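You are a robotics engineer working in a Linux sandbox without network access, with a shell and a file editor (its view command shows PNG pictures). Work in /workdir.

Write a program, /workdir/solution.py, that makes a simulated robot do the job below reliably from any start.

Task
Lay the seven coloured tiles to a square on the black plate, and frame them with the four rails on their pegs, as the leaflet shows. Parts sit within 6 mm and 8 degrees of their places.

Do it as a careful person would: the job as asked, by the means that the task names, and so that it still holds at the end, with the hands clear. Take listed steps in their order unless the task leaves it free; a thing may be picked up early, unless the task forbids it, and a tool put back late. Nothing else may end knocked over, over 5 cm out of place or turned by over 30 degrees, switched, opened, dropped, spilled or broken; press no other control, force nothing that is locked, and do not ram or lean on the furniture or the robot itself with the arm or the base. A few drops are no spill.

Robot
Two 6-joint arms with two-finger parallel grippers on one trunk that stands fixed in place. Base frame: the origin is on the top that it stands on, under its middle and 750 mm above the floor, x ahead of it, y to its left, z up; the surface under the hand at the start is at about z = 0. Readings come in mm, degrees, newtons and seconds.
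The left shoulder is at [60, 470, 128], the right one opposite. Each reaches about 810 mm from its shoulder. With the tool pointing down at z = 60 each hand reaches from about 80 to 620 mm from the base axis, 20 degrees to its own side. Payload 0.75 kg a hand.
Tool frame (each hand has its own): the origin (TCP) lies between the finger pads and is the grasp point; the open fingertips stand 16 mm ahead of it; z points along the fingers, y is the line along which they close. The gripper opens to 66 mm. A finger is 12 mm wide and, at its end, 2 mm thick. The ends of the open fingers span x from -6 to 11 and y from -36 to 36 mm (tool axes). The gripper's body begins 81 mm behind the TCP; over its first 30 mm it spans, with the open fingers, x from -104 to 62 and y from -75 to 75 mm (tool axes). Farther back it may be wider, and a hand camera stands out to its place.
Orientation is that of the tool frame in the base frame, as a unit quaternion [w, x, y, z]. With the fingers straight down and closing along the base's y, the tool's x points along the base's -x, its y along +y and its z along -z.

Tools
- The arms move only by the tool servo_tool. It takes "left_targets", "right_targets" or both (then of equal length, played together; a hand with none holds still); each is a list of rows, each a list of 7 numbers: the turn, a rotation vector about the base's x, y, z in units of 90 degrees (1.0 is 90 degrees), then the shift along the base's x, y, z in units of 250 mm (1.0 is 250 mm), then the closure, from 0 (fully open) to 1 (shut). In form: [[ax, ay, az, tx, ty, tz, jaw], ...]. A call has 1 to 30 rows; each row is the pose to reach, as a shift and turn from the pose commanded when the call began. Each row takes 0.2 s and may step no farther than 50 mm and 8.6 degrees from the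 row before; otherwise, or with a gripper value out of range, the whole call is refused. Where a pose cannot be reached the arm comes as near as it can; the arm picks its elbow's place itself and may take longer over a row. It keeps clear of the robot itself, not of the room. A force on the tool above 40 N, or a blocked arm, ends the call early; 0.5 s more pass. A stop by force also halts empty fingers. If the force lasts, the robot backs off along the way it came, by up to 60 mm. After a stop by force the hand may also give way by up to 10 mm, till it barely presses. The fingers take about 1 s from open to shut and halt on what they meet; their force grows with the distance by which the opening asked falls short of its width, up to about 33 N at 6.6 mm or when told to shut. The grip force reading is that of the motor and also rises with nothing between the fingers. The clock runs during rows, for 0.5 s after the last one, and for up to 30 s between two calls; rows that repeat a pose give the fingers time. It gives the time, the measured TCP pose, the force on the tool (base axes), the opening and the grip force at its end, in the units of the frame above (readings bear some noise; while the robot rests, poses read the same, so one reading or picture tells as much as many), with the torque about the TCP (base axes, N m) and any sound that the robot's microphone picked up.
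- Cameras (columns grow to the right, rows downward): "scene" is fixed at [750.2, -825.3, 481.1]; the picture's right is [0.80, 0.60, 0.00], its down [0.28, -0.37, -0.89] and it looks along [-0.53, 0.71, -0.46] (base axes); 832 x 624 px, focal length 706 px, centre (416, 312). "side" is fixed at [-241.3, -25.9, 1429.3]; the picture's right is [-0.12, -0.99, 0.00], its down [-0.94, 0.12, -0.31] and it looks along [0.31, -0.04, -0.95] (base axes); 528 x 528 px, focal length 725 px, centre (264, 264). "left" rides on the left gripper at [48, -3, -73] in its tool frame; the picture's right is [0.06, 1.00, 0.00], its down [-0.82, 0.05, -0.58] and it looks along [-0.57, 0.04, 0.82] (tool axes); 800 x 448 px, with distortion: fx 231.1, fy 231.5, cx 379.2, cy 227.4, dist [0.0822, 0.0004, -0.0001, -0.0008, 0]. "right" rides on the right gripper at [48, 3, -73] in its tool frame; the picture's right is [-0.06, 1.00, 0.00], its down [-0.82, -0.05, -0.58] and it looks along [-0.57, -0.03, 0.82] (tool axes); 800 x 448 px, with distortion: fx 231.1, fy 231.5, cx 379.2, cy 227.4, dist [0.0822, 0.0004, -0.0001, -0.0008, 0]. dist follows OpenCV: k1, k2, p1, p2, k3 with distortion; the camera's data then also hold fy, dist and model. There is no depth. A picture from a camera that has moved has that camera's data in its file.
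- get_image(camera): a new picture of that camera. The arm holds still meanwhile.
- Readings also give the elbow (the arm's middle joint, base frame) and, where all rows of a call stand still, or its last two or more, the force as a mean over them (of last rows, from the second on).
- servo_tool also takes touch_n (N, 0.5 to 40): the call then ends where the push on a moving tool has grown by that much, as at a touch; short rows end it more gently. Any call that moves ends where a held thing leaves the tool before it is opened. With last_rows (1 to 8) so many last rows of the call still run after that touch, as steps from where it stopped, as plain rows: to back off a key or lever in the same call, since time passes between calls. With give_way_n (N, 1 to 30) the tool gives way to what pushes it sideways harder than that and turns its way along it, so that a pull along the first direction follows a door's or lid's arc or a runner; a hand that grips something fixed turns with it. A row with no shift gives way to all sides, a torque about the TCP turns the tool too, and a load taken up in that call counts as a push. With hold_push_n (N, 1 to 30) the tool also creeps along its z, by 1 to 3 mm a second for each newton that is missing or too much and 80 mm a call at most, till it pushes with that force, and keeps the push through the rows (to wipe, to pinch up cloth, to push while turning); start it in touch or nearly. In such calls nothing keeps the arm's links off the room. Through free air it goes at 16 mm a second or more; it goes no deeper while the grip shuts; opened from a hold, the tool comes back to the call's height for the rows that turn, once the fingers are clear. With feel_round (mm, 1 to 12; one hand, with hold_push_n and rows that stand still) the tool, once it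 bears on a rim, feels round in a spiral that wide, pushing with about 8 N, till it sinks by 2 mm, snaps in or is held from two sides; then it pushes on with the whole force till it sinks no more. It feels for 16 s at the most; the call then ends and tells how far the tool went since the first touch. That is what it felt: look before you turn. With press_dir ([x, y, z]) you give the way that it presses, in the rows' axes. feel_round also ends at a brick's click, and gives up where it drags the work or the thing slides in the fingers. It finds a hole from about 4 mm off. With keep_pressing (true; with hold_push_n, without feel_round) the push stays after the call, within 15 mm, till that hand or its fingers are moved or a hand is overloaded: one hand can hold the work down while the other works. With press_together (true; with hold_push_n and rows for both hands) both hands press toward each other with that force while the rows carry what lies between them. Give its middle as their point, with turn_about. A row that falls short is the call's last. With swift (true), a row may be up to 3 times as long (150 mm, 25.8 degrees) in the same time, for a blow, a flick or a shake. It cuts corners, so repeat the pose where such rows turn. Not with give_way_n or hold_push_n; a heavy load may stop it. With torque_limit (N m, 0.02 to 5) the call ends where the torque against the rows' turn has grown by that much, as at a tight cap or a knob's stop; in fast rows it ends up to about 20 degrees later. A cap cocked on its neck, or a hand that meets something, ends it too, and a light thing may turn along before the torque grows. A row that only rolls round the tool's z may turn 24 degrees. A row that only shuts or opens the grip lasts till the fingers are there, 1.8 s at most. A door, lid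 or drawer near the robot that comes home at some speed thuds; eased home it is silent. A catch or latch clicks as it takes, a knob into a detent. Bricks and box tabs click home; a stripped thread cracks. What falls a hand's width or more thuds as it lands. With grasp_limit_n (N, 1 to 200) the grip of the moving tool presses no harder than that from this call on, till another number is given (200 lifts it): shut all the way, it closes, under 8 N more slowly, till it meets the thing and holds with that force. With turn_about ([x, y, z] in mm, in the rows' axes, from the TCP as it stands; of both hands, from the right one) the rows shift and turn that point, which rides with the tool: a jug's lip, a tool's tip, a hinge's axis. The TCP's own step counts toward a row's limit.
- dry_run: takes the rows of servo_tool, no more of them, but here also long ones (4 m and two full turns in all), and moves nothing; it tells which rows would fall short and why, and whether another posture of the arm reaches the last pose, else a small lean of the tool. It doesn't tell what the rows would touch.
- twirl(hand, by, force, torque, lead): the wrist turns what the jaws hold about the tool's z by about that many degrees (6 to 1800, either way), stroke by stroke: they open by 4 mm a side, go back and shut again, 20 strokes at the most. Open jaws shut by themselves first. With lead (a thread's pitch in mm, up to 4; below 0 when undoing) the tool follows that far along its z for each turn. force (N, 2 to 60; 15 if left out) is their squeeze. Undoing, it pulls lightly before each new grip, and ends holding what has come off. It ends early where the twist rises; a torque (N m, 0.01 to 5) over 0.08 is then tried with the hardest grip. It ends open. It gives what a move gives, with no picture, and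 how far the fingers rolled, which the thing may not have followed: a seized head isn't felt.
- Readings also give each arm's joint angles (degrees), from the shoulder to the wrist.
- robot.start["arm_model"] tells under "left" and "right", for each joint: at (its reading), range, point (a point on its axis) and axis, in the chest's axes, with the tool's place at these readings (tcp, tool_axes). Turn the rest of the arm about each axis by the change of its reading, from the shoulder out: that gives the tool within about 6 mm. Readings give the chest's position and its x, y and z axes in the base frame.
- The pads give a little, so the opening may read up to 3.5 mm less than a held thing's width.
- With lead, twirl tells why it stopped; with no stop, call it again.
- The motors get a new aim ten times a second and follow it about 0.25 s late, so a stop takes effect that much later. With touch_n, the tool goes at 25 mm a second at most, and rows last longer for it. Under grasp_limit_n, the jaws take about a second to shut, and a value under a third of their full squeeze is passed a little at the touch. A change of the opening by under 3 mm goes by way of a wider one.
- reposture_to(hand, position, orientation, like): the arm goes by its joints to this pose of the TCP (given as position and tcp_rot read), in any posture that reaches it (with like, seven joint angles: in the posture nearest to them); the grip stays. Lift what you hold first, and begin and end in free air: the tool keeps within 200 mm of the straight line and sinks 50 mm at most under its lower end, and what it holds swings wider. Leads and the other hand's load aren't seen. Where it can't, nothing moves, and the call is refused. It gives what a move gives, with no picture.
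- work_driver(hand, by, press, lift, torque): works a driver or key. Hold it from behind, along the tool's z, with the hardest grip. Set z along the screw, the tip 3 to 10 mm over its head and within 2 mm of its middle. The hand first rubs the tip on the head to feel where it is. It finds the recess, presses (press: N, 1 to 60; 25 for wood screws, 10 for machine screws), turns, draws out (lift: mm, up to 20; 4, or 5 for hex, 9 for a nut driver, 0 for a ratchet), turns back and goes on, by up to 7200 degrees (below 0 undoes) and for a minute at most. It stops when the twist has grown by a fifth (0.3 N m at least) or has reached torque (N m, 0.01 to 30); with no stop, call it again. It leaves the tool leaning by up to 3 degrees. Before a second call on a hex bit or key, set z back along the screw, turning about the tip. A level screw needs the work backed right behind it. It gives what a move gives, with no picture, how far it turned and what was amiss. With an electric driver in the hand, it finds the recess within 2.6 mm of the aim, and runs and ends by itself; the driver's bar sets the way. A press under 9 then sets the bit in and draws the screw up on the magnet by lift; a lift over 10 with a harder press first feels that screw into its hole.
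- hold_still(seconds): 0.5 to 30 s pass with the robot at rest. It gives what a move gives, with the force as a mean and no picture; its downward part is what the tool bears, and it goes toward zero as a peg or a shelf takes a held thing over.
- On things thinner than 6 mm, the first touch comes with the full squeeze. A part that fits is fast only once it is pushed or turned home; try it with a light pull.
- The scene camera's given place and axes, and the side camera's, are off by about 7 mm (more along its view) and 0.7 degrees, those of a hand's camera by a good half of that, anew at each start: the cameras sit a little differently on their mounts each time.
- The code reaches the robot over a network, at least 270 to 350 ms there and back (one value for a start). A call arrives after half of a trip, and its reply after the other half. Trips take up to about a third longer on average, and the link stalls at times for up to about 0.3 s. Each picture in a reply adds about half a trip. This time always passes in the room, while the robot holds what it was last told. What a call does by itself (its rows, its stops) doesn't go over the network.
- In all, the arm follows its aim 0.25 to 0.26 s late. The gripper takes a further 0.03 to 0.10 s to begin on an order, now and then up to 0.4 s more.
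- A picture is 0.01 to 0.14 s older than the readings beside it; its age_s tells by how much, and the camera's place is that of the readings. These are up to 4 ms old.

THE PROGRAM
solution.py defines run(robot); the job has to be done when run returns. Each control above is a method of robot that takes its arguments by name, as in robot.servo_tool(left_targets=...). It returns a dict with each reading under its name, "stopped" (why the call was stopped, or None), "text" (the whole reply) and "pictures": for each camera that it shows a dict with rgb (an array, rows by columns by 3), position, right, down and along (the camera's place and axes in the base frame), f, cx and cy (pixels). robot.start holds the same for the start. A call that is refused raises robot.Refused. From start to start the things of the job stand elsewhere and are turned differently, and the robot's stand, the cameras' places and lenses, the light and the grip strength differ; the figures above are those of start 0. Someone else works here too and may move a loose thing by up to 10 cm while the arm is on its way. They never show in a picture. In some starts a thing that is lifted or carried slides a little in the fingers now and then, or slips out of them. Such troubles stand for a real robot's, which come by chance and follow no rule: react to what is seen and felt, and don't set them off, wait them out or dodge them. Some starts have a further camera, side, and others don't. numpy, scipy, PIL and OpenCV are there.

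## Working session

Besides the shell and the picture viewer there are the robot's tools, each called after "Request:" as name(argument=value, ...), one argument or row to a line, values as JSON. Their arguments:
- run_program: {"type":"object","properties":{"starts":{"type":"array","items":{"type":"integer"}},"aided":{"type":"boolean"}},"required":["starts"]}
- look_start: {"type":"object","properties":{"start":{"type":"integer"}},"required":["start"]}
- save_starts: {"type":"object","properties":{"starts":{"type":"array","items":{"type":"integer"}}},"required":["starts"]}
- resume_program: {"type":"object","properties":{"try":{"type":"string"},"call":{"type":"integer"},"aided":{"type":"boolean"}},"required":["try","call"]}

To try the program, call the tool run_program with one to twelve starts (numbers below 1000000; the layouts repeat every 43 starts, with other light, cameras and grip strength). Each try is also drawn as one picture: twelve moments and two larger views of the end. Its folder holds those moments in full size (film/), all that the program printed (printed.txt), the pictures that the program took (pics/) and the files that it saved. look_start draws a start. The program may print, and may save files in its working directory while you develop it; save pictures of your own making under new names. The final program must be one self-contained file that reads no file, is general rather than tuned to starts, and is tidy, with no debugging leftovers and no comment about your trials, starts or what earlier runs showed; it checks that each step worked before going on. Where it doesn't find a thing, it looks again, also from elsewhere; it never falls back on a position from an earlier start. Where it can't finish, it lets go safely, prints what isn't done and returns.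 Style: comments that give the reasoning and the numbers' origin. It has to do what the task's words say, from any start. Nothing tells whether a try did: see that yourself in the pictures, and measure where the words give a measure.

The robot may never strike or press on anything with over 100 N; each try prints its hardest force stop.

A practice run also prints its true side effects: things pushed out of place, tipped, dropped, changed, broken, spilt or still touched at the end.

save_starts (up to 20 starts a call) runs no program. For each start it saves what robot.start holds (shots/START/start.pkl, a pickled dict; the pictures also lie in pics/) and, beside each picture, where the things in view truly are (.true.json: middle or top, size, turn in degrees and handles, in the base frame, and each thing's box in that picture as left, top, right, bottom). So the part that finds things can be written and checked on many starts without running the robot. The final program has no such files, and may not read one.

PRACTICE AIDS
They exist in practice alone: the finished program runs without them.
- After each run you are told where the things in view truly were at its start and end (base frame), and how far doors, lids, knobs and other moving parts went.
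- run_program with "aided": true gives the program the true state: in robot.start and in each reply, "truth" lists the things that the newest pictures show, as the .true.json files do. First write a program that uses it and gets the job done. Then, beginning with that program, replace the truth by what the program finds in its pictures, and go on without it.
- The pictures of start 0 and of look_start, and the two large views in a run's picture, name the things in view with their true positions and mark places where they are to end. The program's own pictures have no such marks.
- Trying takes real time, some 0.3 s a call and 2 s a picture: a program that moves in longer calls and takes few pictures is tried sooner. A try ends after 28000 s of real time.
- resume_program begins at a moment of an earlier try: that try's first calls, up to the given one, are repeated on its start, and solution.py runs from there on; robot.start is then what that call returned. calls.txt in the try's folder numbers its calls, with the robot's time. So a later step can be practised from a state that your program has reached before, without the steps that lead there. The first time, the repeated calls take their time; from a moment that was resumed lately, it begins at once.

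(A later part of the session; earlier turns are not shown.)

```bash
cd /workdir; cat src/p8_hands.py src/p9_eyes.py
```

```text
# ------------------------------------------------------------ single actions

class Hands:
    """Looking, picking, setting down and sliding, with one arm at a time."""

    def __init__(self, robot):
        self.arms = [Arm(robot, "left"), Arm(robot, "right")]
        self.scene = Scene()
        self.planner = Planner(self.scene)
        self.grasps = {part: grasps_of(part) for part in self.scene.parts}
        self.active = None              # the arm that is out over the table
        self.held = None                # the part in its fingers ...
        self.grasp = None               # ... how it was taken ...
        self.grip = None                # ... and that part's pose in the hand frame
        self.plate_seen = True          # whether the last picture of the plate showed it in its place

    def park(self):
        arm, self.active = self.active, None
        if arm:
            self.move(arm, hand_pose((270, 440 * arm.side, 210), -45 * DEG * arm.side))

    def travel(self, arm, T):
        if arm is not self.active:
            self.park()
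            self.active = arm
        self.move(arm, T)

    def move(self, arm, T):
        load = apply(self.grip, self.held.corners) if self.held else np.zeros((0, 3))
        start, end = (raised(X, max(0, TRAVEL_HEIGHT - X[2, 3])) for X in (arm.hand, T))
        way = self.planner.route(arm, start, end, load)
        stopped = arm.go(*([start] if start[2, 3] > arm.hand[2, 3] + 15 else []), *way, step=40)
        note("move", arm.name, T[:3, 3], yaw_of(T @ DOWN) / DEG, len(way), "miss", arm.hand[:3, 3] - end[:3, 3], stopped)
        self.feel(arm)
        if norm(arm.hand[:3, 3] - end[:3, 3]) > 12 and not stopped:
            stopped = arm.go(end)
        if stopped or norm(arm.hand[:3, 3] - end[:3, 3]) > 25:
            raise Trouble(f"the {arm.name} hand did not get where it should: {stopped}")

    def allowed(self, arm, T):
        """Near its trunk or the arm's own foot, the robot has the last word on a pose."""
        if norm(T[:2, 3]) > 175 and norm(T[:2, 3] - arm.shoulder[:2]) > 230:
            return True
        if arm is not self.active:
            self.park()
        start = hand_pose(arm.shoulder * (1, 1, 0) + (250, -200 * arm.side, 90), -40 * DEG * arm.side)
        way = [start] + arm.line(start, raised(T, 60), 150)[::-3][::-1]
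        return arm.would_reach(way, [moved(T, d) for d in ((2, 2, 10), (-2, -2, 6), (2, -2, 2), (-2, 2, -1))])

    def overlook(self, point, height):
        """Pictures of a place from one side after another, the handiest first."""
        ways = []
        for arm, yaw, back in product([self.active] if self.held else self.arms,
                                      np.arange(0, 360, 30) * DEG, (15, 60, 105, 150)):
            T = hand_pose(point * (1, 1, 0) + rot_z(yaw) @ (-back, 0, height), yaw)
            ways.append((self.planner.cost(arm, raised(T, -20)) + back / 40 + 2 * (arm is not self.active)
                         + 4 * ramp(norm(T[:2, 3] - arm.shoulder[:2]), 290, 220)
                         + 4 * ramp(norm(T[:2, 3]), 200, 150), arm, yaw, T))
        taken = []
        for cost, arm, yaw, T in sorted(ways, key=lambda way: way[0]):
            if cost < 9 and all(abs(wrap(yaw - other)) > 80 * DEG for other in taken):
                taken.append(yaw)
                self.travel(arm, T)
                yield self.look(arm)

    def look(self, arm):
        """A picture, from which the held part, the plate and the parts on it are measured anew."""
        shot, scene = arm.look(), self.scene
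        self.feel(arm)
        if self.held:
            # The part may have slid in the fingers: a second, wider search shows that.
            part, prior = self.held, shot.hand @ self.grasp.aligned(self.grip)
            fits = [fit_part([shot], part, prior, self.grasp.doubt(slide, swing), reaches, lifted=True)
                    for slide, swing, reaches in ((1.5, 0.7, (6, 4, 2, 2)), (6, 10, (20, 14, 8, 4, 2, 2)))]
            T, support, _ = fits[1] if fits[1][1] > fits[0][1] + 0.1 else fits[0]
            note("  held", part.name, twist_of(self.grasp.hand @ inv(shot.hand) @ T) / [1, 1, 1, DEG, DEG, DEG], float(fits[0][1]), float(fits[1][1]), "gap", arm.gap)
            if support > 0.4:
                self.grip = inv(shot.hand) @ T
            part.T = shot.hand @ self.grip
        if norm(shot.hand[:2, 3] - scene.anchor[:2, 3]) < 130:
            self.plate_seen = scene.refit_plate(shot)
            for part in scene.parts:
                if part.laid:
                    self.follow_up(shot, part)
        return shot

    def feel(self, arm):
        """Check that the held part is still between the fingers."""
        if self.held and arm.gap < self.grasp.width - 6:
            part, self.held, self.grasp = self.held, None, None
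            part.lose(arm.hand[:3, 3])
            raise Trouble(f"{part} slipped out of the fingers")

    def follow_up(self, shot, part):
        """Update a part that lies on the plate; what the picture does not show stays as it was."""
        plate = self.scene.plate.T
        T = inv(plate) @ part.T
        guess = plate @ flat(*T[:2, 3], yaw_of(T), PLATE_TOP)
        T, support, doubt = fit_part([shot], part, guess, spread(1.5, 0.4, 0.3, 1.5), (6, 3, 2), self.scene.parts)
        if support > 0.6:
            part.T = T
        note("  laid", part.name, self.offset(part), float(support), float(doubt))

    def offset(self, part):
        """The part's distance from its place: away, to the left, up (mm) and turned (degrees)."""
        T = inv(self.scene.plate.T) @ part.T
        return np.r_[T[:3, 3] - part.home[:3, 3], wrap(yaw_of(T) - yaw_of(part.home), 2 * np.pi / part.folds) / DEG]

    def hover(self, arm, T):
        """Bring the hand over a pose on the plate, and look; someone may have moved the plate meanwhile."""
        scene = self.scene
        place = inv(scene.plate.T) @ T
        self.travel(arm, raised(T, 45))
        self.look(arm)
        if not self.plate_seen:
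            self.find_plate()
            self.travel(arm, raised(scene.plate.T @ place, 45))
            self.look(arm)

    def find_plate(self):
        scene, shots = self.scene, []
        for shot in self.overlook(scene.anchor[:3, 3], 170):
            shots.append(shot)
            T, _, good, wanted = catch_plate(shot, spot_plate(shots)[0], spread(8, 0.6, 0.15, 3), (14, 8, 5, 3, 2))
            note("find plate", T[:2, 3], yaw_of(T) / DEG, good, wanted)
            if good > max(40, 0.6 * wanted):
                scene.anchor = flat(*T[:2, 3], yaw_of(T))
                scene.set_plate(T)
                return

    def rehearse(self, arm, T, height):
        """Practise the descent in the air above T until the arm ends where it is asked to."""
        for trust in (0.9, 0.6, 0.5):
            miss = arm.land(raised(T, height), trust)
            note("  rehearse", miss)
            if norm(miss) < (1.2 if trust > 0.8 else 1.8):
                break

    def descend(self, arm, T, beside, above):
        """Land on T within these tolerances; the fingers may end on something, which shows as height."""
        for _ in range(4):
            self.rehearse(arm, T, 16)
            miss = arm.land(T, 0.0)
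            note("  land", miss, "force", arm.force)
            if norm(miss[:2]) < beside and miss[2] < above:
                return
        raise Trouble(f"the {arm.name} hand does not come down where it should")

    def room_for(self, part, grasp, but=()):
        """How much room the open fingers have beside other things and above the table."""
        T = part.T @ grasp.approach
        tips = apply(T, at_height(box(-TIP_HALF, TIP_HALF, -grasp.opening / 2, grasp.opening / 2), 0))
        return min(finger_room(T, (grasp.width, grasp.opening), self.scene.low_things(part, *but)),
                   3 * tips[:, 2].min() + 3)

    def pick(self, arm, part, grasp):
        self.grasp = grasp
        room = self.room_for(part, grasp)
        arm.aim_gap(OPEN)
        self.travel(arm, raised(part.T @ grasp.approach, 55))
        shots = [self.look(arm)]
        self.confirm(part, shots)
        self.review(shots[0], part.middle, 60, but=part)
        if self.planner.cost(arm, part.T @ grasp.approach) == np.inf or self.room_for(part, grasp) < min(room - 1, 0.5):
            raise Trouble(f"seen from close by, {part} needs another grasp")
        arm.aim_gap(grasp.opening)
        arm.land(raised(part.T @ grasp.approach, 22), 1.0)
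        self.confirm(part, shots[:int(tilt_of(part.T) > 2 * DEG)] + [self.look(arm)])
        self.descend(arm, part.T @ grasp.approach, np.clip((grasp.opening - grasp.width) / 2 - 0.4, 1.3, 2.5), 1.8)
        grip = inv(arm.hand @ inv(grasp.approach) @ grasp.hand) @ part.T
        arm.set_gap(0)
        note("  closed", arm.gap, float(grasp.width))
        if not -5 < arm.gap - grasp.width < (2 if grasp.fine else 5):
            arm.set_gap(grasp.opening)
            raise Trouble(f"the fingers did not close on {part}")
        self.held, self.grip, part.laid = part, grasp.aligned(grip), False
        arm.rise(45)
        self.look(arm)

    def review(self, shot, point, radius, but=None):
        """Measure the loose parts round a point again, as far as this picture shows them well."""
        for part in self.scene.parts:
            if part.T is not None and part is not but and not part.laid and outside(point, part.footprint) < radius:
                self.scene.measure(part, [shot], part.T, (9, 6, 4, 2, 2), least=0.7)

    def confirm(self, part, shots):
        """Measure a part from close by, just before it is taken."""
        if not self.scene.measure(part, shots, part.T, (14, 8, 4, 2, 2)):
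            part.lose()
            self.grasp = None
            raise Trouble(f"{part} is no longer where it was")

    def release(self, arm, play):
        """Open by so much on each side, and go up with the fingers still that close."""
        arm.set_gap(min(OPEN, arm.gap + 1.3 + 2 * play))
        part, self.held, self.grasp = self.held, None, None
        part.T = arm.hand @ self.grip
        arm.rise(45)
        arm.aim_gap(OPEN)

    def set_down(self, arm, T):
        """Leave the held part at a free place."""
        part = self.held
        self.travel(arm, raised(T @ inv(self.grip), 45))
        self.look(arm)
        hand = T @ inv(self.grip)
        arm.land(raised(hand, 16), 1.0)
        miss = arm.land(raised(hand, 0.5), 0.0)
        note("  set down", miss)
        self.feel(arm)
        self.release(arm, 5)
        part.T = part.resting(part.T, self.scene.floor_at(T[:2, 3]), 0)

    def push(self, arm, tip, stroke):
        """Set the shut fingers down and open them, so that one of them pushes a tile along.

        The jaws move far more exactly than the arm does. stroke(hand) gives the opening that
        brings the finger to its goal from where the hand has really come to rest.
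        """
        arm.aim_gap(1.0)
        self.travel(arm, raised(tip, 45))
        arm.land(raised(tip, 20), 1.0)
        self.descend(arm, tip, 2.0, 1.3)
        before = arm.hand
        arm.set_gap(stroke(before))
        note("  pushed", float(stroke(before)), arm.gap, "gave", arm.hand[:3, 3] - before[:3, 3], "force", arm.force)
        arm.set_gap(1.0)
        arm.rise(45)
        arm.set_gap(OPEN)


# ------------------------------------------------------- looking and finding

def view_pose(target, yaw, pitch, roll, distance):
    """A hand pose that has the target in the clear part of the picture, above the fingers."""
    T = hand_pose((0, 0, 0), yaw, pitch, roll)
    return moved(T, target - apply(T, (45.0, 0, -94) + distance * np.array([-0.17, 0, 0.985])))


class Eyes(Hands):
    """Getting to know the table at the start, finding parts again, and checking those that are laid."""

    def get_to_know(self):
        """Look over the table with both hands, and calibrate them on their fingers and the plate."""
        scene, shots = self.scene, []
        for arm in self.arms:
            self.active = arm
            self.park()
        for arm in self.arms:
            own = self.sweep(arm)
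            self.travel(arm, hand_pose((200, 260 * arm.side, 160), -90 * DEG * arm.side, -20 * DEG))
            arm.set_gap(16)
            arm.mount = find_mount(own + [arm.look()], arm.mount)
            arm.tint = np.median([shot.table / shot.table[1] for shot in own], axis=0) * TABLE_COLOUR[1] / TABLE_COLOUR
            arm.aim_gap(OPEN)
            shots += own
        for shot in shots:
            shot.update()
        plate, _ = spot_plate([shot for shot in shots if abs(shot.hand[1, 3]) < 300])
        views = []
        for arm in self.arms[::-1]:
            plate = self.calibrate_arm(arm, plate, views)
        shots += [shot for shot, _, _ in views]
        for shot in shots:
            shot.update()
        scene.anchor = plate
        scene.set_plate(plate)
        scene.find_leaflet(shots)
        scene.survey(shots)
        keep(self)

    def sweep(self, arm):
        """Pictures of this arm's half of the table, from well above all that stands on it."""
        shots = []
        arm.aim_gap(OPEN)
        for y, pitch in ((480, 0), (360, 0), (240, 0), (120, 0), (100, 24)):
            self.travel(arm, hand_pose((290, y * arm.side, 205 - 1.2 * pitch), -90 * DEG * arm.side, pitch * DEG))
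            shots.append(arm.look())
        return shots

    def calibrate_arm(self, arm, plate, views):
        """Add this arm's views of the plate, from many sides, and refit its errors after each."""
        toward = unit((plate[:3, 3] - arm.shoulder) * (1, 1, 0))
        before, misses = len(views), np.zeros(1)
        for yaw, pitch, roll, distance in ((0, 15, 0, 290), (55, 10, 20, 260), (100, -10, 25, 230), (25, 10, 0, 190),
                                           (-55, 10, -20, 260), (-100, -10, -25, 230)):
            T = view_pose(plate[:3, 3], arm.bearing(plate[:3, 3]) + yaw * DEG, pitch * DEG, roll * DEG, distance)
            places = (moved(T, -k * toward) for k in range(0, 200, 5))
            # The leaflet, not yet measured, stands behind the plate: the hand stays short of the plate's middle.
            T = next((T for T in places if self.planner.cost(arm, raised(T, -20)) < 7
                      and T[0, 3] < plate[0, 3] + 10), None)
            if T is None:
                continue
            self.travel(arm, T)
            shot = arm.look()
            rough = len(views) < before + 2
            guess, reaches = (spot_plate([shot])[0], (24, 14, 8, 5, 3, 2)) if rough else (plate, (10, 6, 3, 2))
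            seen, information, good, _ = catch_plate(shot, guess, spread(15, 15, 5, 5), reaches)
            note(arm.name, yaw, "n", good, twist_of(inv(plate) @ seen) / [1, 1, 1, DEG, DEG, DEG])
            if good > 50:
                views.append((shot, inv(shot.camera) @ seen, information))
                plate, misses = calibrate(self.arms, views, plate)
        while misses.max() > 4 and len(views) > before:         # sound views miss by about 1
            del views[misses.argmax()]
            plate, misses = calibrate(self.arms, views, plate) if views else (plate, np.zeros(1))
        note("calibrated", arm.name, misses, arm.errors / np.r_[[DEG] * 6, [1] * 6, [DEG] * 3])
        if len(views) < before + 4:
            raise Trouble(f"the {arm.name} camera's views of the plate do not agree")
        return plate

    def search(self, part):
        """Look for a missing part round its last place, then over the whole table, then spot by spot."""
        scene = self.scene

        def look_at(point, height):
            if part.T is None and point is not None:
                shots = self.examine(point, height)
                if shots:
                    scene.spot(part, scene.views(shots, scene.grid, 16 if part.is_rail else 8), scene.grid)

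        look_at(part.hint, 130)
        look_at(part.hint, 85)
        if part.T is None:
            scene.survey([shot for arm in self.arms for shot in self.sweep(arm)])
        look_at(part.hint, 85)
        for y, x in product(range(-390, 391, 130), (110, 240, 370, 500)):
            look_at(np.array([x, y, 0.0]), 110)
        if part.T is None:
            raise Trouble(f"{part} is nowhere to be seen")
        part.laid = self.in_place(part)

    def examine(self, point, height):
        """Close pictures of a place from two sides; the loose parts there are measured anew."""
        shots = list(islice(self.overlook(point, height), 2))
        for shot in shots:
            self.review(shot, point, 120)
        return shots

    def in_place(self, part):
        """Whether a rail sits on its pegs, or a tile lies flat on the plate and can be slid home from there."""
        T = inv(self.scene.plate.T) @ part.T
        if part.is_rail:
            part.home = min(RAIL_HOMES, key=lambda home: norm(home[:2, 3] - T[:2, 3]))
        x, y, z, yaw = self.offset(part)
        near, turned = (3, 3) if part.is_rail else (17, 14)
        return bool(np.hypot(x, y) < near and abs(yaw) < turned and abs(z) < 2 and tilt_of(T) < 2.5 * DEG)

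    def inspect(self):
        """Measure the laid parts from two sides or more, which also shows if one rides on another."""
        scene, shots = self.scene, []
        unsure = laid = [part for part in scene.parts if part.laid]
        for shot in self.overlook(scene.anchor[:3, 3], 105):
            if not self.plate_seen:
                self.find_plate()
                shots = []
                continue
            # Pictures from different postures agree best if each is referred to the plate that it shows.
            shot.camera = scene.anchor @ inv(scene.plate.T) @ shot.camera
            scene.set_plate(scene.anchor)
            shots.append(shot)
            if len(shots) > 1:
                unsure = [part for part in unsure if not scene.measure(part, shots, part.T, (9, 6, 4, 2, 2), 0.6)]
                if not unsure:
                    break
        for part in laid:
            note("  inspected", part.name, self.offset(part), tilt_of(part.T) / DEG, part in unsure)
            part.laid = self.in_place(part)
            if part in unsure:
                part.lose()
        if not all(part.laid for part in laid):
            raise Trouble(" and ".join(str(part) for part in laid if not part.laid) + " left the proper place")
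```

```bash
cd /workdir; cat src/pa_fetch.py src/pb_job.py; cat dev/x5.py dev/rec.py
```

```text
# ------------------------------------------------------------ fetching parts

def cheapest(ways):
    """The ways that are possible at all, in the order of their cost, which each has in first place."""
    return sorted((way for way in ways if way[0] < np.inf), key=lambda way: way[0])


class Fetcher(Eyes):
    """Getting a part into a hand that can lay it, by way of a free place if need be."""

    def ways_to_take(self, part, but=()):
        """(cost, arm, grasp) for taking the part where it lies, if the things in but were gone."""
        ways = []
        for grasp in self.grasps[part]:
            costs = cheapest((self.planner.cost(arm, part.T @ grasp.approach), arm) for arm in self.arms)
            tight = 24 * ramp(self.room_for(part, grasp, but), 2.5, -3.5) ** 2 if costs else 0
            ways += [(cost + grasp.cost + tight, arm, grasp) for cost, arm in costs]
        return cheapest(ways)

    def direct_ways(self, part, ways, goal):
        """(cost, arm, grasp, end) for those ways that also reach the goal; goal and end are in the plate frame."""
        return cheapest((cost + self.planner.cost(arm, self.scene.plate.T @ end @ grasp.hand), arm, grasp, end)
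                        for cost, arm, grasp in ways if grasp.fine for end in part.alike(goal))

    def effort(self, part, but=()):
        return min((way[0] for way in self.ways_to_take(part, but)), default=np.inf)

    def in_the_way(self, part):
        """A loose part that has to go first: it lies on this one, on the plate, or where the fingers must go."""
        scene = self.scene
        loose = [other for other in scene.parts if other is not part and other.T is not None and not other.laid]
        for other in loose:
            if other in scene.lying_on(part):
                return self.in_the_way(other) or other
        effort = self.effort(part)
        for other in loose:
            if not scene.lying_on(other):
                if other.middle[2] > PLATE_TOP and gap_between(other.footprint, scene.plate.footprint) < -12:
                    return other
                if effort > 4 and gap_between(other.footprint, part.footprint) < 20 \
                        and self.effort(other) + 2 < effort > self.effort(part, [other]) + 4:
                    return other
        return None

    def fetch(self, part, goal):
        """Take the part so that it can be laid at the goal. Returns the arm, and which like pose suits it."""
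        if tilt_of(part.T) > 2 * DEG or self.effort(part) > 4 or self.scene.lying_on(part):
            self.examine(part.middle, 85)
        for detours in range(6):
            other = self.in_the_way(part)
            if other:
                self.relocate(other)
                continue
            ways = self.ways_to_take(part)
            for cost, arm, grasp, end in self.direct_ways(part, ways, goal)[:12]:
                if cost < ways[0][0] + 6 + 3 * detours and self.allowed(arm, part.T @ grasp.approach) \
                        and self.allowed(arm, self.scene.plate.T @ end @ grasp.hand):
                    note("fetch", part.name, arm.name, float(cost), float(grasp.cost))
                    self.pick(arm, part, grasp)
                    return arm, end
            self.relocate(part)
        raise Trouble(f"no hand can bring {part} to its place")

    def relocate(self, part):
        """Move the part to a free place, from which one of the hands can bring it home."""
        way = next((way for way in self.ways_to_take(part)[:40] if self.allowed(way[1], part.T @ way[2].approach)), None)
        if way is None:
            raise Trouble(f"no hand can take {part}")
        _, arm, grasp = way
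        T = self.free_place(arm, part, grasp.hand)
        note("relocate", part.name, arm.name, float(way[0]), float(grasp.cost), "to", T[:3, 3], yaw_of(T) / DEG)
        self.pick(arm, part, grasp)
        self.set_down(arm, T)

    def free_place(self, arm, part, hand):
        """Where this arm best leaves the part; hand is the hand's pose in the part's frame."""
        cost, home = self.planner.cost, self.scene.plate.T @ part.home
        takers = []
        for taker in self.arms:
            takers += cheapest((cost(taker, end @ grasp.hand) + grasp.cost, taker, grasp)
                               for grasp in self.grasps[part] if grasp.fine and grasp.cost < 4.5
                               for end in part.alike(home))[:4]

        def stretch(arm, T):
            return 4 * ramp(abs(norm(T[:2, 3] - arm.shoulder[:2]) - 380), 90, 220)

        def remoteness(T):
            return 4 * ramp(norm(T[:2, 3]), 170, 100) + norm(T[:2, 3] - home[:2, 3]) / 200

        places = [T for yaw in np.arange(0, 360, 30) * DEG for T in self.scene.free_places(part, yaw)]
        places.sort(key=lambda T: remoteness(T) + stretch(arm, T)
                    + min((last + stretch(taker, T) for last, taker, _ in takers), default=0))
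        # A rail that was taken on its side is leaned past its tipping point (34 degrees), and then falls flat.
        rolls = (50 * DEG, -50 * DEG) if tilt_of(hand) > 60 * DEG else (0,)
        rated = cheapest((remoteness(T) + min([20] + [last + cost(taker, T @ grasp.hand) for last, taker, grasp in takers])
                          + cost(arm, rest @ hand), rest) for T in places[:400]
                         for rest in (part.resting(T, T[2, 3], roll) for roll in rolls))
        for _, T in rated[:20]:
            if self.allowed(arm, T @ hand):
                return T
        raise Trouble(f"there is no free place for {part}")


# ------------------------------------------------------------------- the job

SNUG = (1.0, -1.0)      # pushed into the first two rails' corner, the square lies that far (away, left) off centre
# Until the last tile is in, each waits this far from its place, so that the next one
# finds a gap of 2 mm or more on every side. The pegs leave 5.4 mm for that.
WAITING = {"pink": (1.0, 3.2), "blue": SNUG, "yellow": (-0.4, 2.6), "orange": (-1.8, -0.2),
           "red": (-4.0, 0.2), "purple": (-3.6, 3.6), "green": (-1.2, 1.2)}
FRAME_HALF = 64.4       # to the rails' inner faces
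FAULTS = (Trouble, np.linalg.LinAlgError)


class Job(Fetcher):

    def hand_for(self, T):
        """The hand's pose that has the held part at T of the plate frame, as it now sits in the fingers."""
        hand = self.scene.plate.T @ T @ inv(self.grip)
        if self.planner.cost(self.active, hand) == np.inf:
            raise Trouble(f"{self.held} has slid too far in the fingers")
        return hand

    def lay_rail(self, rail):
        arm, end = self.fetch(rail, rail.home)
        entry = PEG_TOP - PLATE_TOP + 0.5
        self.hover(arm, self.hand_for(end))
        # The pegs' bevels catch an error of a millimetre. Feeling round would drag the loose plate
        # along, so a miss is tried anew: as measured at first, then a little to each side.
        for shift in np.vstack([np.zeros((3, 2)), ring(0.9, 4), ring(1.5, 5)]):
            arm.land(self.hand_for(raised(end, entry + 13)), 1.0)
            self.look(arm)
            seat = self.hand_for(moved(end, (*shift, 0)))
            self.rehearse(arm, raised(seat, entry), 8)
            miss = arm.land(raised(seat, entry), 0.0)
            note("  entry", shift, miss, arm.force)
            if norm(miss[:2]) > 1.3:
                continue
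            # Only a rail that has begun to sink is pressed further: on a peg's head it would swing in the fingers.
            for height, reached in ((3.0, 6.0), (-2.0, 2.0)):
                arm.go(raised(seat, height), step=2.0, trust=0.0)
                note("  seat", height, arm.hand[:3, 3] - seat[:3, 3], arm.force)
                if arm.hand[2, 3] - seat[2, 3] > reached:
                    break
            else:
                self.look(arm)
                note("  seated", self.offset(rail), tilt_of(inv(self.scene.plate.T) @ rail.T) / DEG)
                if self.in_place(rail):
                    self.release(arm, 2.5)
                    rail.T, rail.laid = self.scene.plate.T @ end, True
                    return
        raise Trouble("a rail does not go onto its pegs")

    def mount_rail(self, home):
        """Lay the handiest loose rail at this place, unless one is there."""
        rails = self.scene.rails
        if any(rail.laid and np.allclose(rail.home, home) for rail in rails):
            return
        loose = [rail for rail in rails if not rail.laid]
        for rail in loose:
            rail.home = home

        def effort(rail):
            direct = self.direct_ways(rail, self.ways_to_take(rail), home)
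            return min([self.effort(rail) + 8] + [way[0] for way in direct]) + 20 * len(self.scene.lying_on(rail))

        self.lay_rail(min(loose, key=effort))
        self.inspect()
        keep(self)

    def staging(self, part, goal):
        """The pose nearest to the goal at which there is room to let go of the held tile; both in the plate frame."""
        scene, width = self.scene, self.grasp.width
        others = scene.low_things(part, scene.plate, scene.board)
        goal = scene.plate.T @ goal
        shifts = Grid(-14, 14.1, -14, 14.1, 0.25).points
        outline = hull(apply(goal, part.corners))
        room = np.min([gap_between(outline, body.footprint, shifts) for body in others], axis=0)
        tips = apply(inv(self.grip), at_height(box(-TIP_HALF, TIP_HALF, -width / 2, width / 2), 0))[:, 2].min()
        ways = []
        # Lower is gentler; from 6 mm up the fingertips stay above the tiles round about.
        for height in (max(1.2, 1.5 - tips), max(1.2, 6.0 - tips)):
            fingers = finger_room(raised(goal, height) @ inv(self.grip), (width, width + 1.5), others, shifts) + 1.0
            cost = 0.05 * norm(shifts, axis=-1) + 0.05 * height + 60 * ramp(np.minimum(room, fingers), 2.5, -7.5) ** 2
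            i = np.unravel_index(cost.argmin(), cost.shape)
            ways.append((cost[i], moved(goal, (*shifts[i], height))))
            note("  staging", float(height), shifts[i], "room", float(room[i]), float(fingers[i]), float(cost[i]))
        return inv(scene.plate.T) @ cheapest(ways)[0][1]

    def lay_tile(self, part):
        scene = self.scene
        # Pink is pushed at a slant, so it starts as far to the left as it has to stay off the rail.
        shift = (-6.5, 10.5) if part.name == "pink" else WAITING[part.name]
        arm, end = self.fetch(part, moved(part.home, (*shift, 0)))
        others = scene.low_things(part, scene.plate, scene.board)
        self.hover(arm, self.hand_for(end))
        for _ in range(6):
            arm.land(raised(self.hand_for(self.staging(part, end)), 16), 1.0)
            self.look(arm)
            T = self.hand_for(self.staging(part, end))
            self.rehearse(arm, T, 12)
            miss = arm.land(T, 0.0)
            self.look(arm)
            room = min(gap_between(part.footprint, body.footprint) for body in others)
            note("  land", miss, "room", float(room), self.offset(part), "force", arm.force)
            if norm(miss[:2]) < 2.5 and miss[2] < 1.8 and room > 0.6 and tilt_of(part.T) < 4 * DEG:
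                width = self.grasp.width
                self.release(arm, np.clip(finger_room(arm.hand, (width, width), others) - 1, 1, 3))
                part.T, part.laid = part.resting(part.T, PLATE_TOP, 0), True
                return self.inspect()
        raise Trouble(f"{part} does not come down clear of its neighbours")

    def pushes(self, goals, tolerance):
        """(part, goal, side) for each push that would bring a tile nearer to its goal, the longest first."""
        found = []
        for part, shift in goals.items():
            goal = min(part.alike(self.scene.plate.T @ moved(part.home, (*shift, 0))),
                       key=lambda G: abs(yaw_of(inv(G) @ part.T)))
            for i, n in enumerate(part.normals[:-2]):
                ends = at_height(part.outline[[i, (i + 1) % len(part.outline)]], 0)
                out = apply(inv(goal) @ part.T, 0.85 * ends + 0.15 * ends[::-1]) @ n - part.offsets[i]
                if out.max() > tolerance and out.mean() > 0.3 * tolerance:
                    found.append((-out.max(), part, goal, i))
        return [way[1:] for way in cheapest(found)]

    def nudge(self, part, goal, i, beyond):
        """Push side i of the tile to where it belongs, and that much beyond. False if no finger fits in."""
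        scene = self.scene
        n, height = part.normals[i], 1.8
        along = np.cross((0, 0, 1), n)
        ends = at_height(part.outline[[i, (i + 1) % len(part.outline)]], 0) @ along
        direction = -(goal[:3, :3] @ n)[:2]
        others = scene.low_things(part, scene.plate, scene.board)
        ways = []
        for slide, flip in product(np.arange(-30, 31, 1.5), (0, np.pi)):
            if ends[0] + 7 < slide < ends[1] - 7:
                point = n * part.offsets[i] + slide * along
                out = apply(inv(goal) @ part.T, point) @ n - part.offsets[i]
                back = out + 3.0 + finger_thickness(TILE_HEIGHT - height)
                tip = goal @ hand_pose(point + back * n + (0, 0, height), np.arctan2(along[1], along[0]) + flip)
                gap, front = 2 * (out + 3.0 + beyond), int(np.sign(tip[:2, 1] @ direction))
                # The pushing finger may meet other tiles at the very end of its way, and move them too.
                room = min(finger_room(tip, (0, gap + 2), others, sides=(-front,)),
                           finger_room(tip, (0, gap - 2 * beyond - 3), others, sides=(front,)))
                ways += [(self.planner.cost(arm, tip) + abs(slide) / 4 + ramp(room, 3, 1) + (arm is not self.active)
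                          + abs(yaw_of(inv(tip) @ arm.hand)) / 4, arm, tip) for arm in self.arms if room > 1.2]
        if not cheapest(ways):
            return False

        def stroke(hand):
            T = inv(goal) @ hand
            return 2 * (T[:3, 3] @ n - part.offsets[i] - finger_thickness(TILE_HEIGHT - max(T[2, 3], 0)) + beyond)

        _, arm, tip = cheapest(ways)[0]
        note("nudge", part.name, i, arm.name, float(cheapest(ways)[0][0]), float(beyond), "from", self.offset(part))
        self.push(arm, tip, stroke)
        part.T = moved(part.T, (*(direction * max((inv(goal) @ part.T)[:3, 3] @ n, 0)), 0))
        return True

    def tidy(self, goals, tolerance, rounds):
        """Slide laid tiles to their goals. The large ones end against the rails, so they are pushed firmly."""
        done = []
        for _ in range(rounds):
            for part, goal, i in self.pushes(goals, tolerance):
                firm = goals[part] == SNUG and part.name in ("pink", "blue")
                again = done.count((part, i))
                if again < 3 - firm and self.nudge(part, goal, i, 2.0 if firm else 0.2 + 0.6 * again):
                    done.append((part, i))
                    self.inspect()
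                    break
            else:
                break

    def overhang(self):
        """How far the tiles reach into the places of the left and the near rail."""
        corners = np.vstack([apply(inv(self.scene.plate.T) @ part.T, part.corners) for part in self.scene.tiles.values()])
        return max(corners[:, 1].max(), -corners[:, 0].min()) - FRAME_HALF

    def build(self):
        """The leaflet's steps in order; what is done already is passed over."""
        scene, goals = self.scene, {}
        for part in scene.parts:
            if part.T is None:
                self.search(part)
        for home in RAIL_HOMES[:2]:
            self.mount_rail(home)
        for name, part in scene.tiles.items():
            if not part.laid:
                self.tidy(goals, 1.3, 6)
                keep(self)
                self.lay_tile(part)
                keep(self)
            goals[part] = WAITING[name]
            if name == "blue":
                goals[scene.tiles["pink"]] = SNUG
        if not all(rail.laid for rail in scene.rails):
            self.tidy(dict.fromkeys(goals, SNUG), 0.9, 14)
            note("overhang", float(self.overhang()))
            keep(self)
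            if self.overhang() > 0.3:
                raise Trouble("the tiles do not close up enough for the last rails")
        for home in RAIL_HOMES[2:]:
            self.mount_rail(home)

    def not_done(self):
        """The parts that are not within the task's 6 mm and 8 degrees."""
        return [part for part in self.scene.parts
                if not part.laid or norm(self.offset(part)[:3]) > 6 or abs(self.offset(part)[3]) > 8]

    def recover(self):
        """Get the hand up and empty after a step that went wrong; its grasp is less liked from now on."""
        arm = self.active
        if self.grasp:
            self.grasp.cost += 1.5
        if arm:
            arm.rise(max(TRAVEL_HEIGHT - arm.hand[2, 3], 12))
            if self.held:
                self.look(arm)
                self.set_down(arm, self.free_place(arm, self.held, inv(self.grip)))
            arm.set_gap(OPEN)
        self.grasp = None

    def let_go(self):
        """The last resort: lower what is held until it touches, and leave it there."""
        arm = self.active
        if self.held:
            arm.go(raised(arm.hand, -arm.hand[2, 3]), step=10, touch_n=10)
            self.release(arm, 5)

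    def work(self, refused):
        """Go on after each trouble from where things then stand, until one and the same keeps coming back."""
        troubles = []
        while len(troubles) < 30 and max(map(troubles.count, troubles), default=0) < 6:
            try:
                if troubles:
                    self.recover()
                if self.scene.anchor is None:
                    self.get_to_know()
                if any(part.laid for part in self.scene.parts):
                    self.inspect()
                self.build()
                break
            except (*FAULTS, refused) as trouble:
                print(f"Looking again, since {trouble}.")
                note("TROUBLE", trouble)
                troubles.append(str(trouble))
        for step in (self.recover, self.let_go, self.park):
            try:
                step()
            except (*FAULTS, refused) as trouble:
                print(f"While getting clear: {trouble}.")


def run(robot):
    job = Job(robot)
    job.work(robot.Refused)
    missing = job.not_done()
    print("Not in place: " + ", ".join(map(str, missing)) + "." if missing else "The square is laid and framed.")

def keep(job):
    """development: state to resume from"""
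    robots = [a.robot for a in job.arms]
    for a in job.arms: a.robot = None
    def enc(o):
        if isinstance(o, (Job, Arm, Scene, Planner, Body, Grid, Grasp)):
            if id(o) not in memo:
                memo[id(o)] = None; memo[id(o)] = (type(o).__name__, {k: enc(v) for k, v in o.__dict__.items() if k != "grasps"})
            return ('@', id(o))
        if isinstance(o, dict): return {'__d': [(enc(k), enc(v)) for k, v in o.items()]}
        if isinstance(o, list): return [enc(v) for v in o]
        if isinstance(o, set): return {'__s': [enc(v) for v in o]}
        if isinstance(o, np.ndarray) and o.size > 200000: return None
        return o
    memo = {}; root = enc(job)
    KEEP.setdefault('states', {})[len(REC.log) - 1 + KEEP.get('base', 0)] = pickle.dumps((root, memo))
    for a, r in zip(job.arms, robots): a.robot = r
    note('KEPT')
def restore(data, robot):
    root, memo = pickle.loads(data)
    objs = {i: globals()[c].__new__(globals()[c]) for i, (c, _) in memo.items()}
    def dec(o):
        if isinstance(o, tuple) and len(o) == 2 and isinstance(o[0], str) and o[0] == '@': return objs[o[1]]
        if isinstance(o, dict): return {dec(k): dec(v) for k, v in o['__d']} if '__d' in o else {dec(v) for v in o['__s']}
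        if isinstance(o, list): return [dec(v) for v in o]
        return o
    for i, (c, d) in memo.items(): objs[i].__dict__.update({k: dec(v) for k, v in d.items()})
    job = dec(root); job.scene.grid = Scene().grid; job.grasps = {p: grasps_of(p) for p in job.scene.parts}
    for a in job.arms: a.robot = robot
    for p in job.scene.parts:
        fresh = Part(p.name).__dict__
        p.__dict__.update({k: v for k, v in fresh.items() if k not in p.__dict__ or k in ('corners', 'outline', 'offsets', 'samples')})
    job.__dict__.update({k: v for k, v in getattr(Job, 'DEFAULTS', {}).items() if k not in job.__dict__})
    return job


# ---- development only: record every reply
import pickle, time, traceback
class Recorder:
    def __init__(s, robot):
        s._r = robot; s.start = robot.start; s.Refused = robot.Refused; s.log = [('start', {}, robot.start)]
    def __getattr__(s, name):
        f = getattr(s._r, name)
        def call(**k):
            r = f(**k)
            keep = dict(r)
            if name == 'get_image':
                p = dict(r['pictures'][k['camera']]); p['png'] = cv2.imencode('.png', p.pop('rgb'), [cv2.IMWRITE_PNG_COMPRESSION, 1])[1]
                keep['pictures'] = {k['camera']: p}
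            s.log.append((name, k, keep))
            return r
        return call
NOTES = []
def note(*a):
    NOTES.append(f'[{len(REC.log) - 1}] ' + ' '.join(str(np.round(x, 2)) if isinstance(x, (float, np.ndarray)) else str(x) for x in a))
KEEP = {}
_run = run
def run(robot):
    global REC
    np.set_printoptions(precision=2, suppress=True, linewidth=200)
    REC = Recorder(robot); t = time.time(); c = time.process_time()
    try:
        _run(REC)
    except Exception:
        note(traceback.format_exc()); print('CRASH', traceback.format_exc()[-300:])
    finally:
        note('real', time.time() - t, 'cpu', time.process_time() - c)
        pickle.dump(REC.log, open('log.pkl', 'wb')); open('notes.txt', 'w').write('\n'.join(NOTES) + '\n')
        pickle.dump(KEEP, open('keep.pkl', 'wb'))
```

Request:
resume_program(
  try="021_start16",
  call=54,
)

```text
start 16: the program ran to its end; ended at 339 s after 137 calls; force stops 0; side effects: none; picture: runs/022_start16/film.png
truly, at the start (base frame, mm): frame rail middle [262.0, -113.0, 13.0], turned 42.0 degrees; frame rail middle [365.0, -160.0, 16.0], turned -90.0 degrees; frame rail middle [461.0, -249.0, 16.0], turned 50.0 degrees; frame rail middle [163.0, -46.0, 6.0], turned -91.0 degrees; large triangle tile middle [123.0, 268.0, 3.0], turned -65.0 degrees; large triangle tile middle [300.0, 357.0, 3.0], turned -54.0 degrees; small triangle tile middle [138.0, -246.0, 3.0], turned -92.0 degrees; small triangle tile middle [483.0, 397.0, 3.0], turned 100.0 degrees; parallelogram tile middle [236.0, -214.0, 3.0], turned -99.0 degrees; medium triangle tile middle [384.0, 222.0, 3.0], turned -87.0 degrees; square tile middle [267.0, 233.0, 3.0], turned 111.0 degrees; frame plate middle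 [330.0, 75.0, 11.0], turned -90.0 degrees; colour reader middle [300.0, -375.0, 14.0], turned -90.0 degrees; colour reader switch middle [335.0, -417.0, 33.0], turned to -12.0 degrees (shut -12.0, open 12.0); tangram leaflet middle [599.0, 44.0, 133.0], turned -89.0 degrees; rail board middle [390.0, -160.0, 5.0], turned -90.0 degrees
truly, at the end (base frame, mm): frame rail middle [262.0, -113.0, 13.0], turned 42.0 degrees; frame rail middle [365.0, -160.0, 16.0], turned -90.0 degrees; frame rail middle [461.0, -249.0, 16.0], turned 50.0 degrees; frame rail middle [163.0, -46.0, 6.0], turned -91.0 degrees; large triangle tile middle [123.0, 268.0, 3.0], turned -65.0 degrees; large triangle tile middle [300.0, 357.0, 3.0], turned -54.0 degrees; small triangle tile middle [138.0, -246.0, 3.0], turned -92.0 degrees; small triangle tile middle [483.0, 397.0, 3.0], turned 100.0 degrees; parallelogram tile middle [236.0, -214.0, 3.0], turned -99.0 degrees; medium triangle tile middle [384.0, 222.0, 3.0], turned -87.0 degrees; square tile middle [266.0, 235.0, 3.0], turned 114.0 degrees; frame plate middle [330.0, 75.0, 11.0], turned -90.0 degrees; read button middle [266.0, -417.0, 34.0], slid to -0.0 (shut 0.0, open 3.0); colour reader switch middle [335.0, -417.0, 33.0], turned to -12.0 degrees (shut -12.0, open 12.0); colour reader middle [300.0, -375.0, 14.0], turned -90.0 degrees; timer start button middle [230.0, -539.0, 28.0], slid to -0.0 (shut 0.0, open 3.0)
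truly, parts that move: colour reader switch turns from -12 (shut) to 12 (open) degrees: -12 at the start, -12 to -12 on the way, -12 at the end; read button slides from 0 (shut) to 3 (open) mm: -0 at the start, -0 to -0 on the way, -0 at the end; timer start button slides from 0 (shut) to 3 (open) mm: -0 at the start, -0 to -0 on the way, -0 at the end; timer reset button slides from 0 (shut) to 3 (open) mm: -0 at the start, -0 to -0 on the way, -0 at the end
```

```bash
cd /workdir; grep -E "RESULT|jaws|Trace|Error" runs/022_start16/notes.txt
```

```text
[7]    jaws [4] -> 4.0 0.0 took 1.3
[11] RESULT shut->4 gap 0.0 4.0 touch at gap 4.51 expected -0.25 moved 1.38 hand gave 0.58
[24]    jaws [8] -> 8.1 0.1 took 1.3
[28] RESULT shut->8 gap 0.0 8.1 touch at gap 6.33 expected 0.89 moved 2.37 hand gave 1.11
[35]    jaws [8] -> 8.1 0.1 took 1.2
[39] RESULT 4->8 gap 3.1 8.1 touch at gap 9.4 expected -0.65 moved 0.31 hand gave 0.02
[49]    jaws [12] -> 11.5 0.0 took 1.2
[53] RESULT 4->12 gap 4.7 11.5 touch at gap 9.8 expected 0.85 moved 2.24 hand gave 0.03
[62]    jaws [5, 6, 7, 8, 9, 10, 11, 12] -> 11.2 0.0 took 2.5
[66] RESULT 4->12 1mm rows gap 4.0 11.2 touch at gap 9.1 expected 1.05 moved 1.88 hand gave 0.22
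[74]    jaws [5, 6, 7, 8, 9, 10, 11, 12, 12] -> 11.8 0.1 took 2.7
[78] RESULT 4->12 1mm rows wiggle gap 4.3 11.8 touch at gap 9.6 expected 1.1 moved 1.74 hand gave 1.09
[85]    jaws [8, 12] -> 12.4 0.1 took 1.3
[89] RESULT 4->8->12 gap 4.7 12.4 touch at gap 8.99 expected 1.7 moved 1.76 hand gave 0.66
[96]    jaws [6] -> 6.5 0.0 took 1.6
[100] RESULT 4->6 gap 3.1 6.5 touch at gap 10.39 expected -1.95 moved 0.18 hand gave -0.27
[108]    jaws [0, 0] -> 0.0 19.3 took 1.3
[109]    jaws [4] -> 4.0 0.2 took 1.3
[113] RESULT shut, limit 3 ->4 gap 0.0 4.0 touch at gap 6.23 expected -1.11 moved 1.36 hand gave -0.83
[121]    jaws [0, 0] -> 0.0 0.1 took 1.3
[122]    jaws [0.5, 1, 1.5, 2, 2.5, 3, 3.5, 4, 4] -> 4.0 0.0 took 2.6
[126] RESULT shut0 ->4 ramp gap 0.0 4.0 touch at gap 5.06 expected -0.53 moved 0.99 hand gave 0.68
[133]    jaws [4] -> 4.0 0.0 took 1.3
[137] RESULT shut0 ->4 gap 0.0 4.0 touch at gap 4.91 expected -0.46 moved 0.6 hand gave 0.33
```

```bash
cd /workdir; cat dev/nt.sh; grep -n -E "TROUBLE|KEPT|overhang" runs/021_start11/notes.txt | tr '\n' ';' | cut -c1-2500
```

```text
#!/bin/bash
# usage: nt.sh run from to [pattern to drop]
awk -v a=$2 -v b=$3 '{n=substr($1,2)+0; if(n>=a&&n<=b)print}' /workdir/runs/$1/notes.txt | grep -v -E "${4:-^$}" | cut -c1-${5:-150}
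67:[54] KEPT;85:[63] TROUBLE a rail is no longer where it was;157:[127] KEPT;205:[162] KEPT;206:[162] KEPT;251:[188] KEPT;274:[202] KEPT;325:[228] KEPT;379:[257] KEPT;452:[299] KEPT;512:[327] KEPT;579:[354] KEPT;647:[381] KEPT;723:[409] KEPT;761:[422] KEPT;841:[447] KEPT;883:[461] KEPT;970:[485] KEPT;1249:[573] overhang 0.33;1250:[573] KEPT;1251:[573] TROUBLE the tiles do not close up enough for the last rails;1520:[651] overhang -0.31;1521:[651] KEPT;1659:[696] KEPT;1865:[772] TROUBLE a rail does not go onto its pegs;1926:[787] TROUBLE a rail left the proper place;2114:[828] KEPT;2264:[869] overhang 0.63;2265:[869] KEPT;2266:[869] TROUBLE the tiles do not close up enough for the last rails;2311:[877] overhang 0.6;2312:[877] KEPT;2313:[877] TROUBLE the tiles do not close up enough for the last rails;2358:[885] overhang 0.58;2359:[885] KEPT;2360:[885] TROUBLE the tiles do not close up enough for the last rails;2405:[893] overhang 0.59;2406:[893] KEPT;2407:[893] TROUBLE the tiles do not close up enough for the last rails;2452:[901] overhang 0.56;2453:[901] KEPT;2454:[901] TROUBLE the tiles do not close up enough for the last rails;
```

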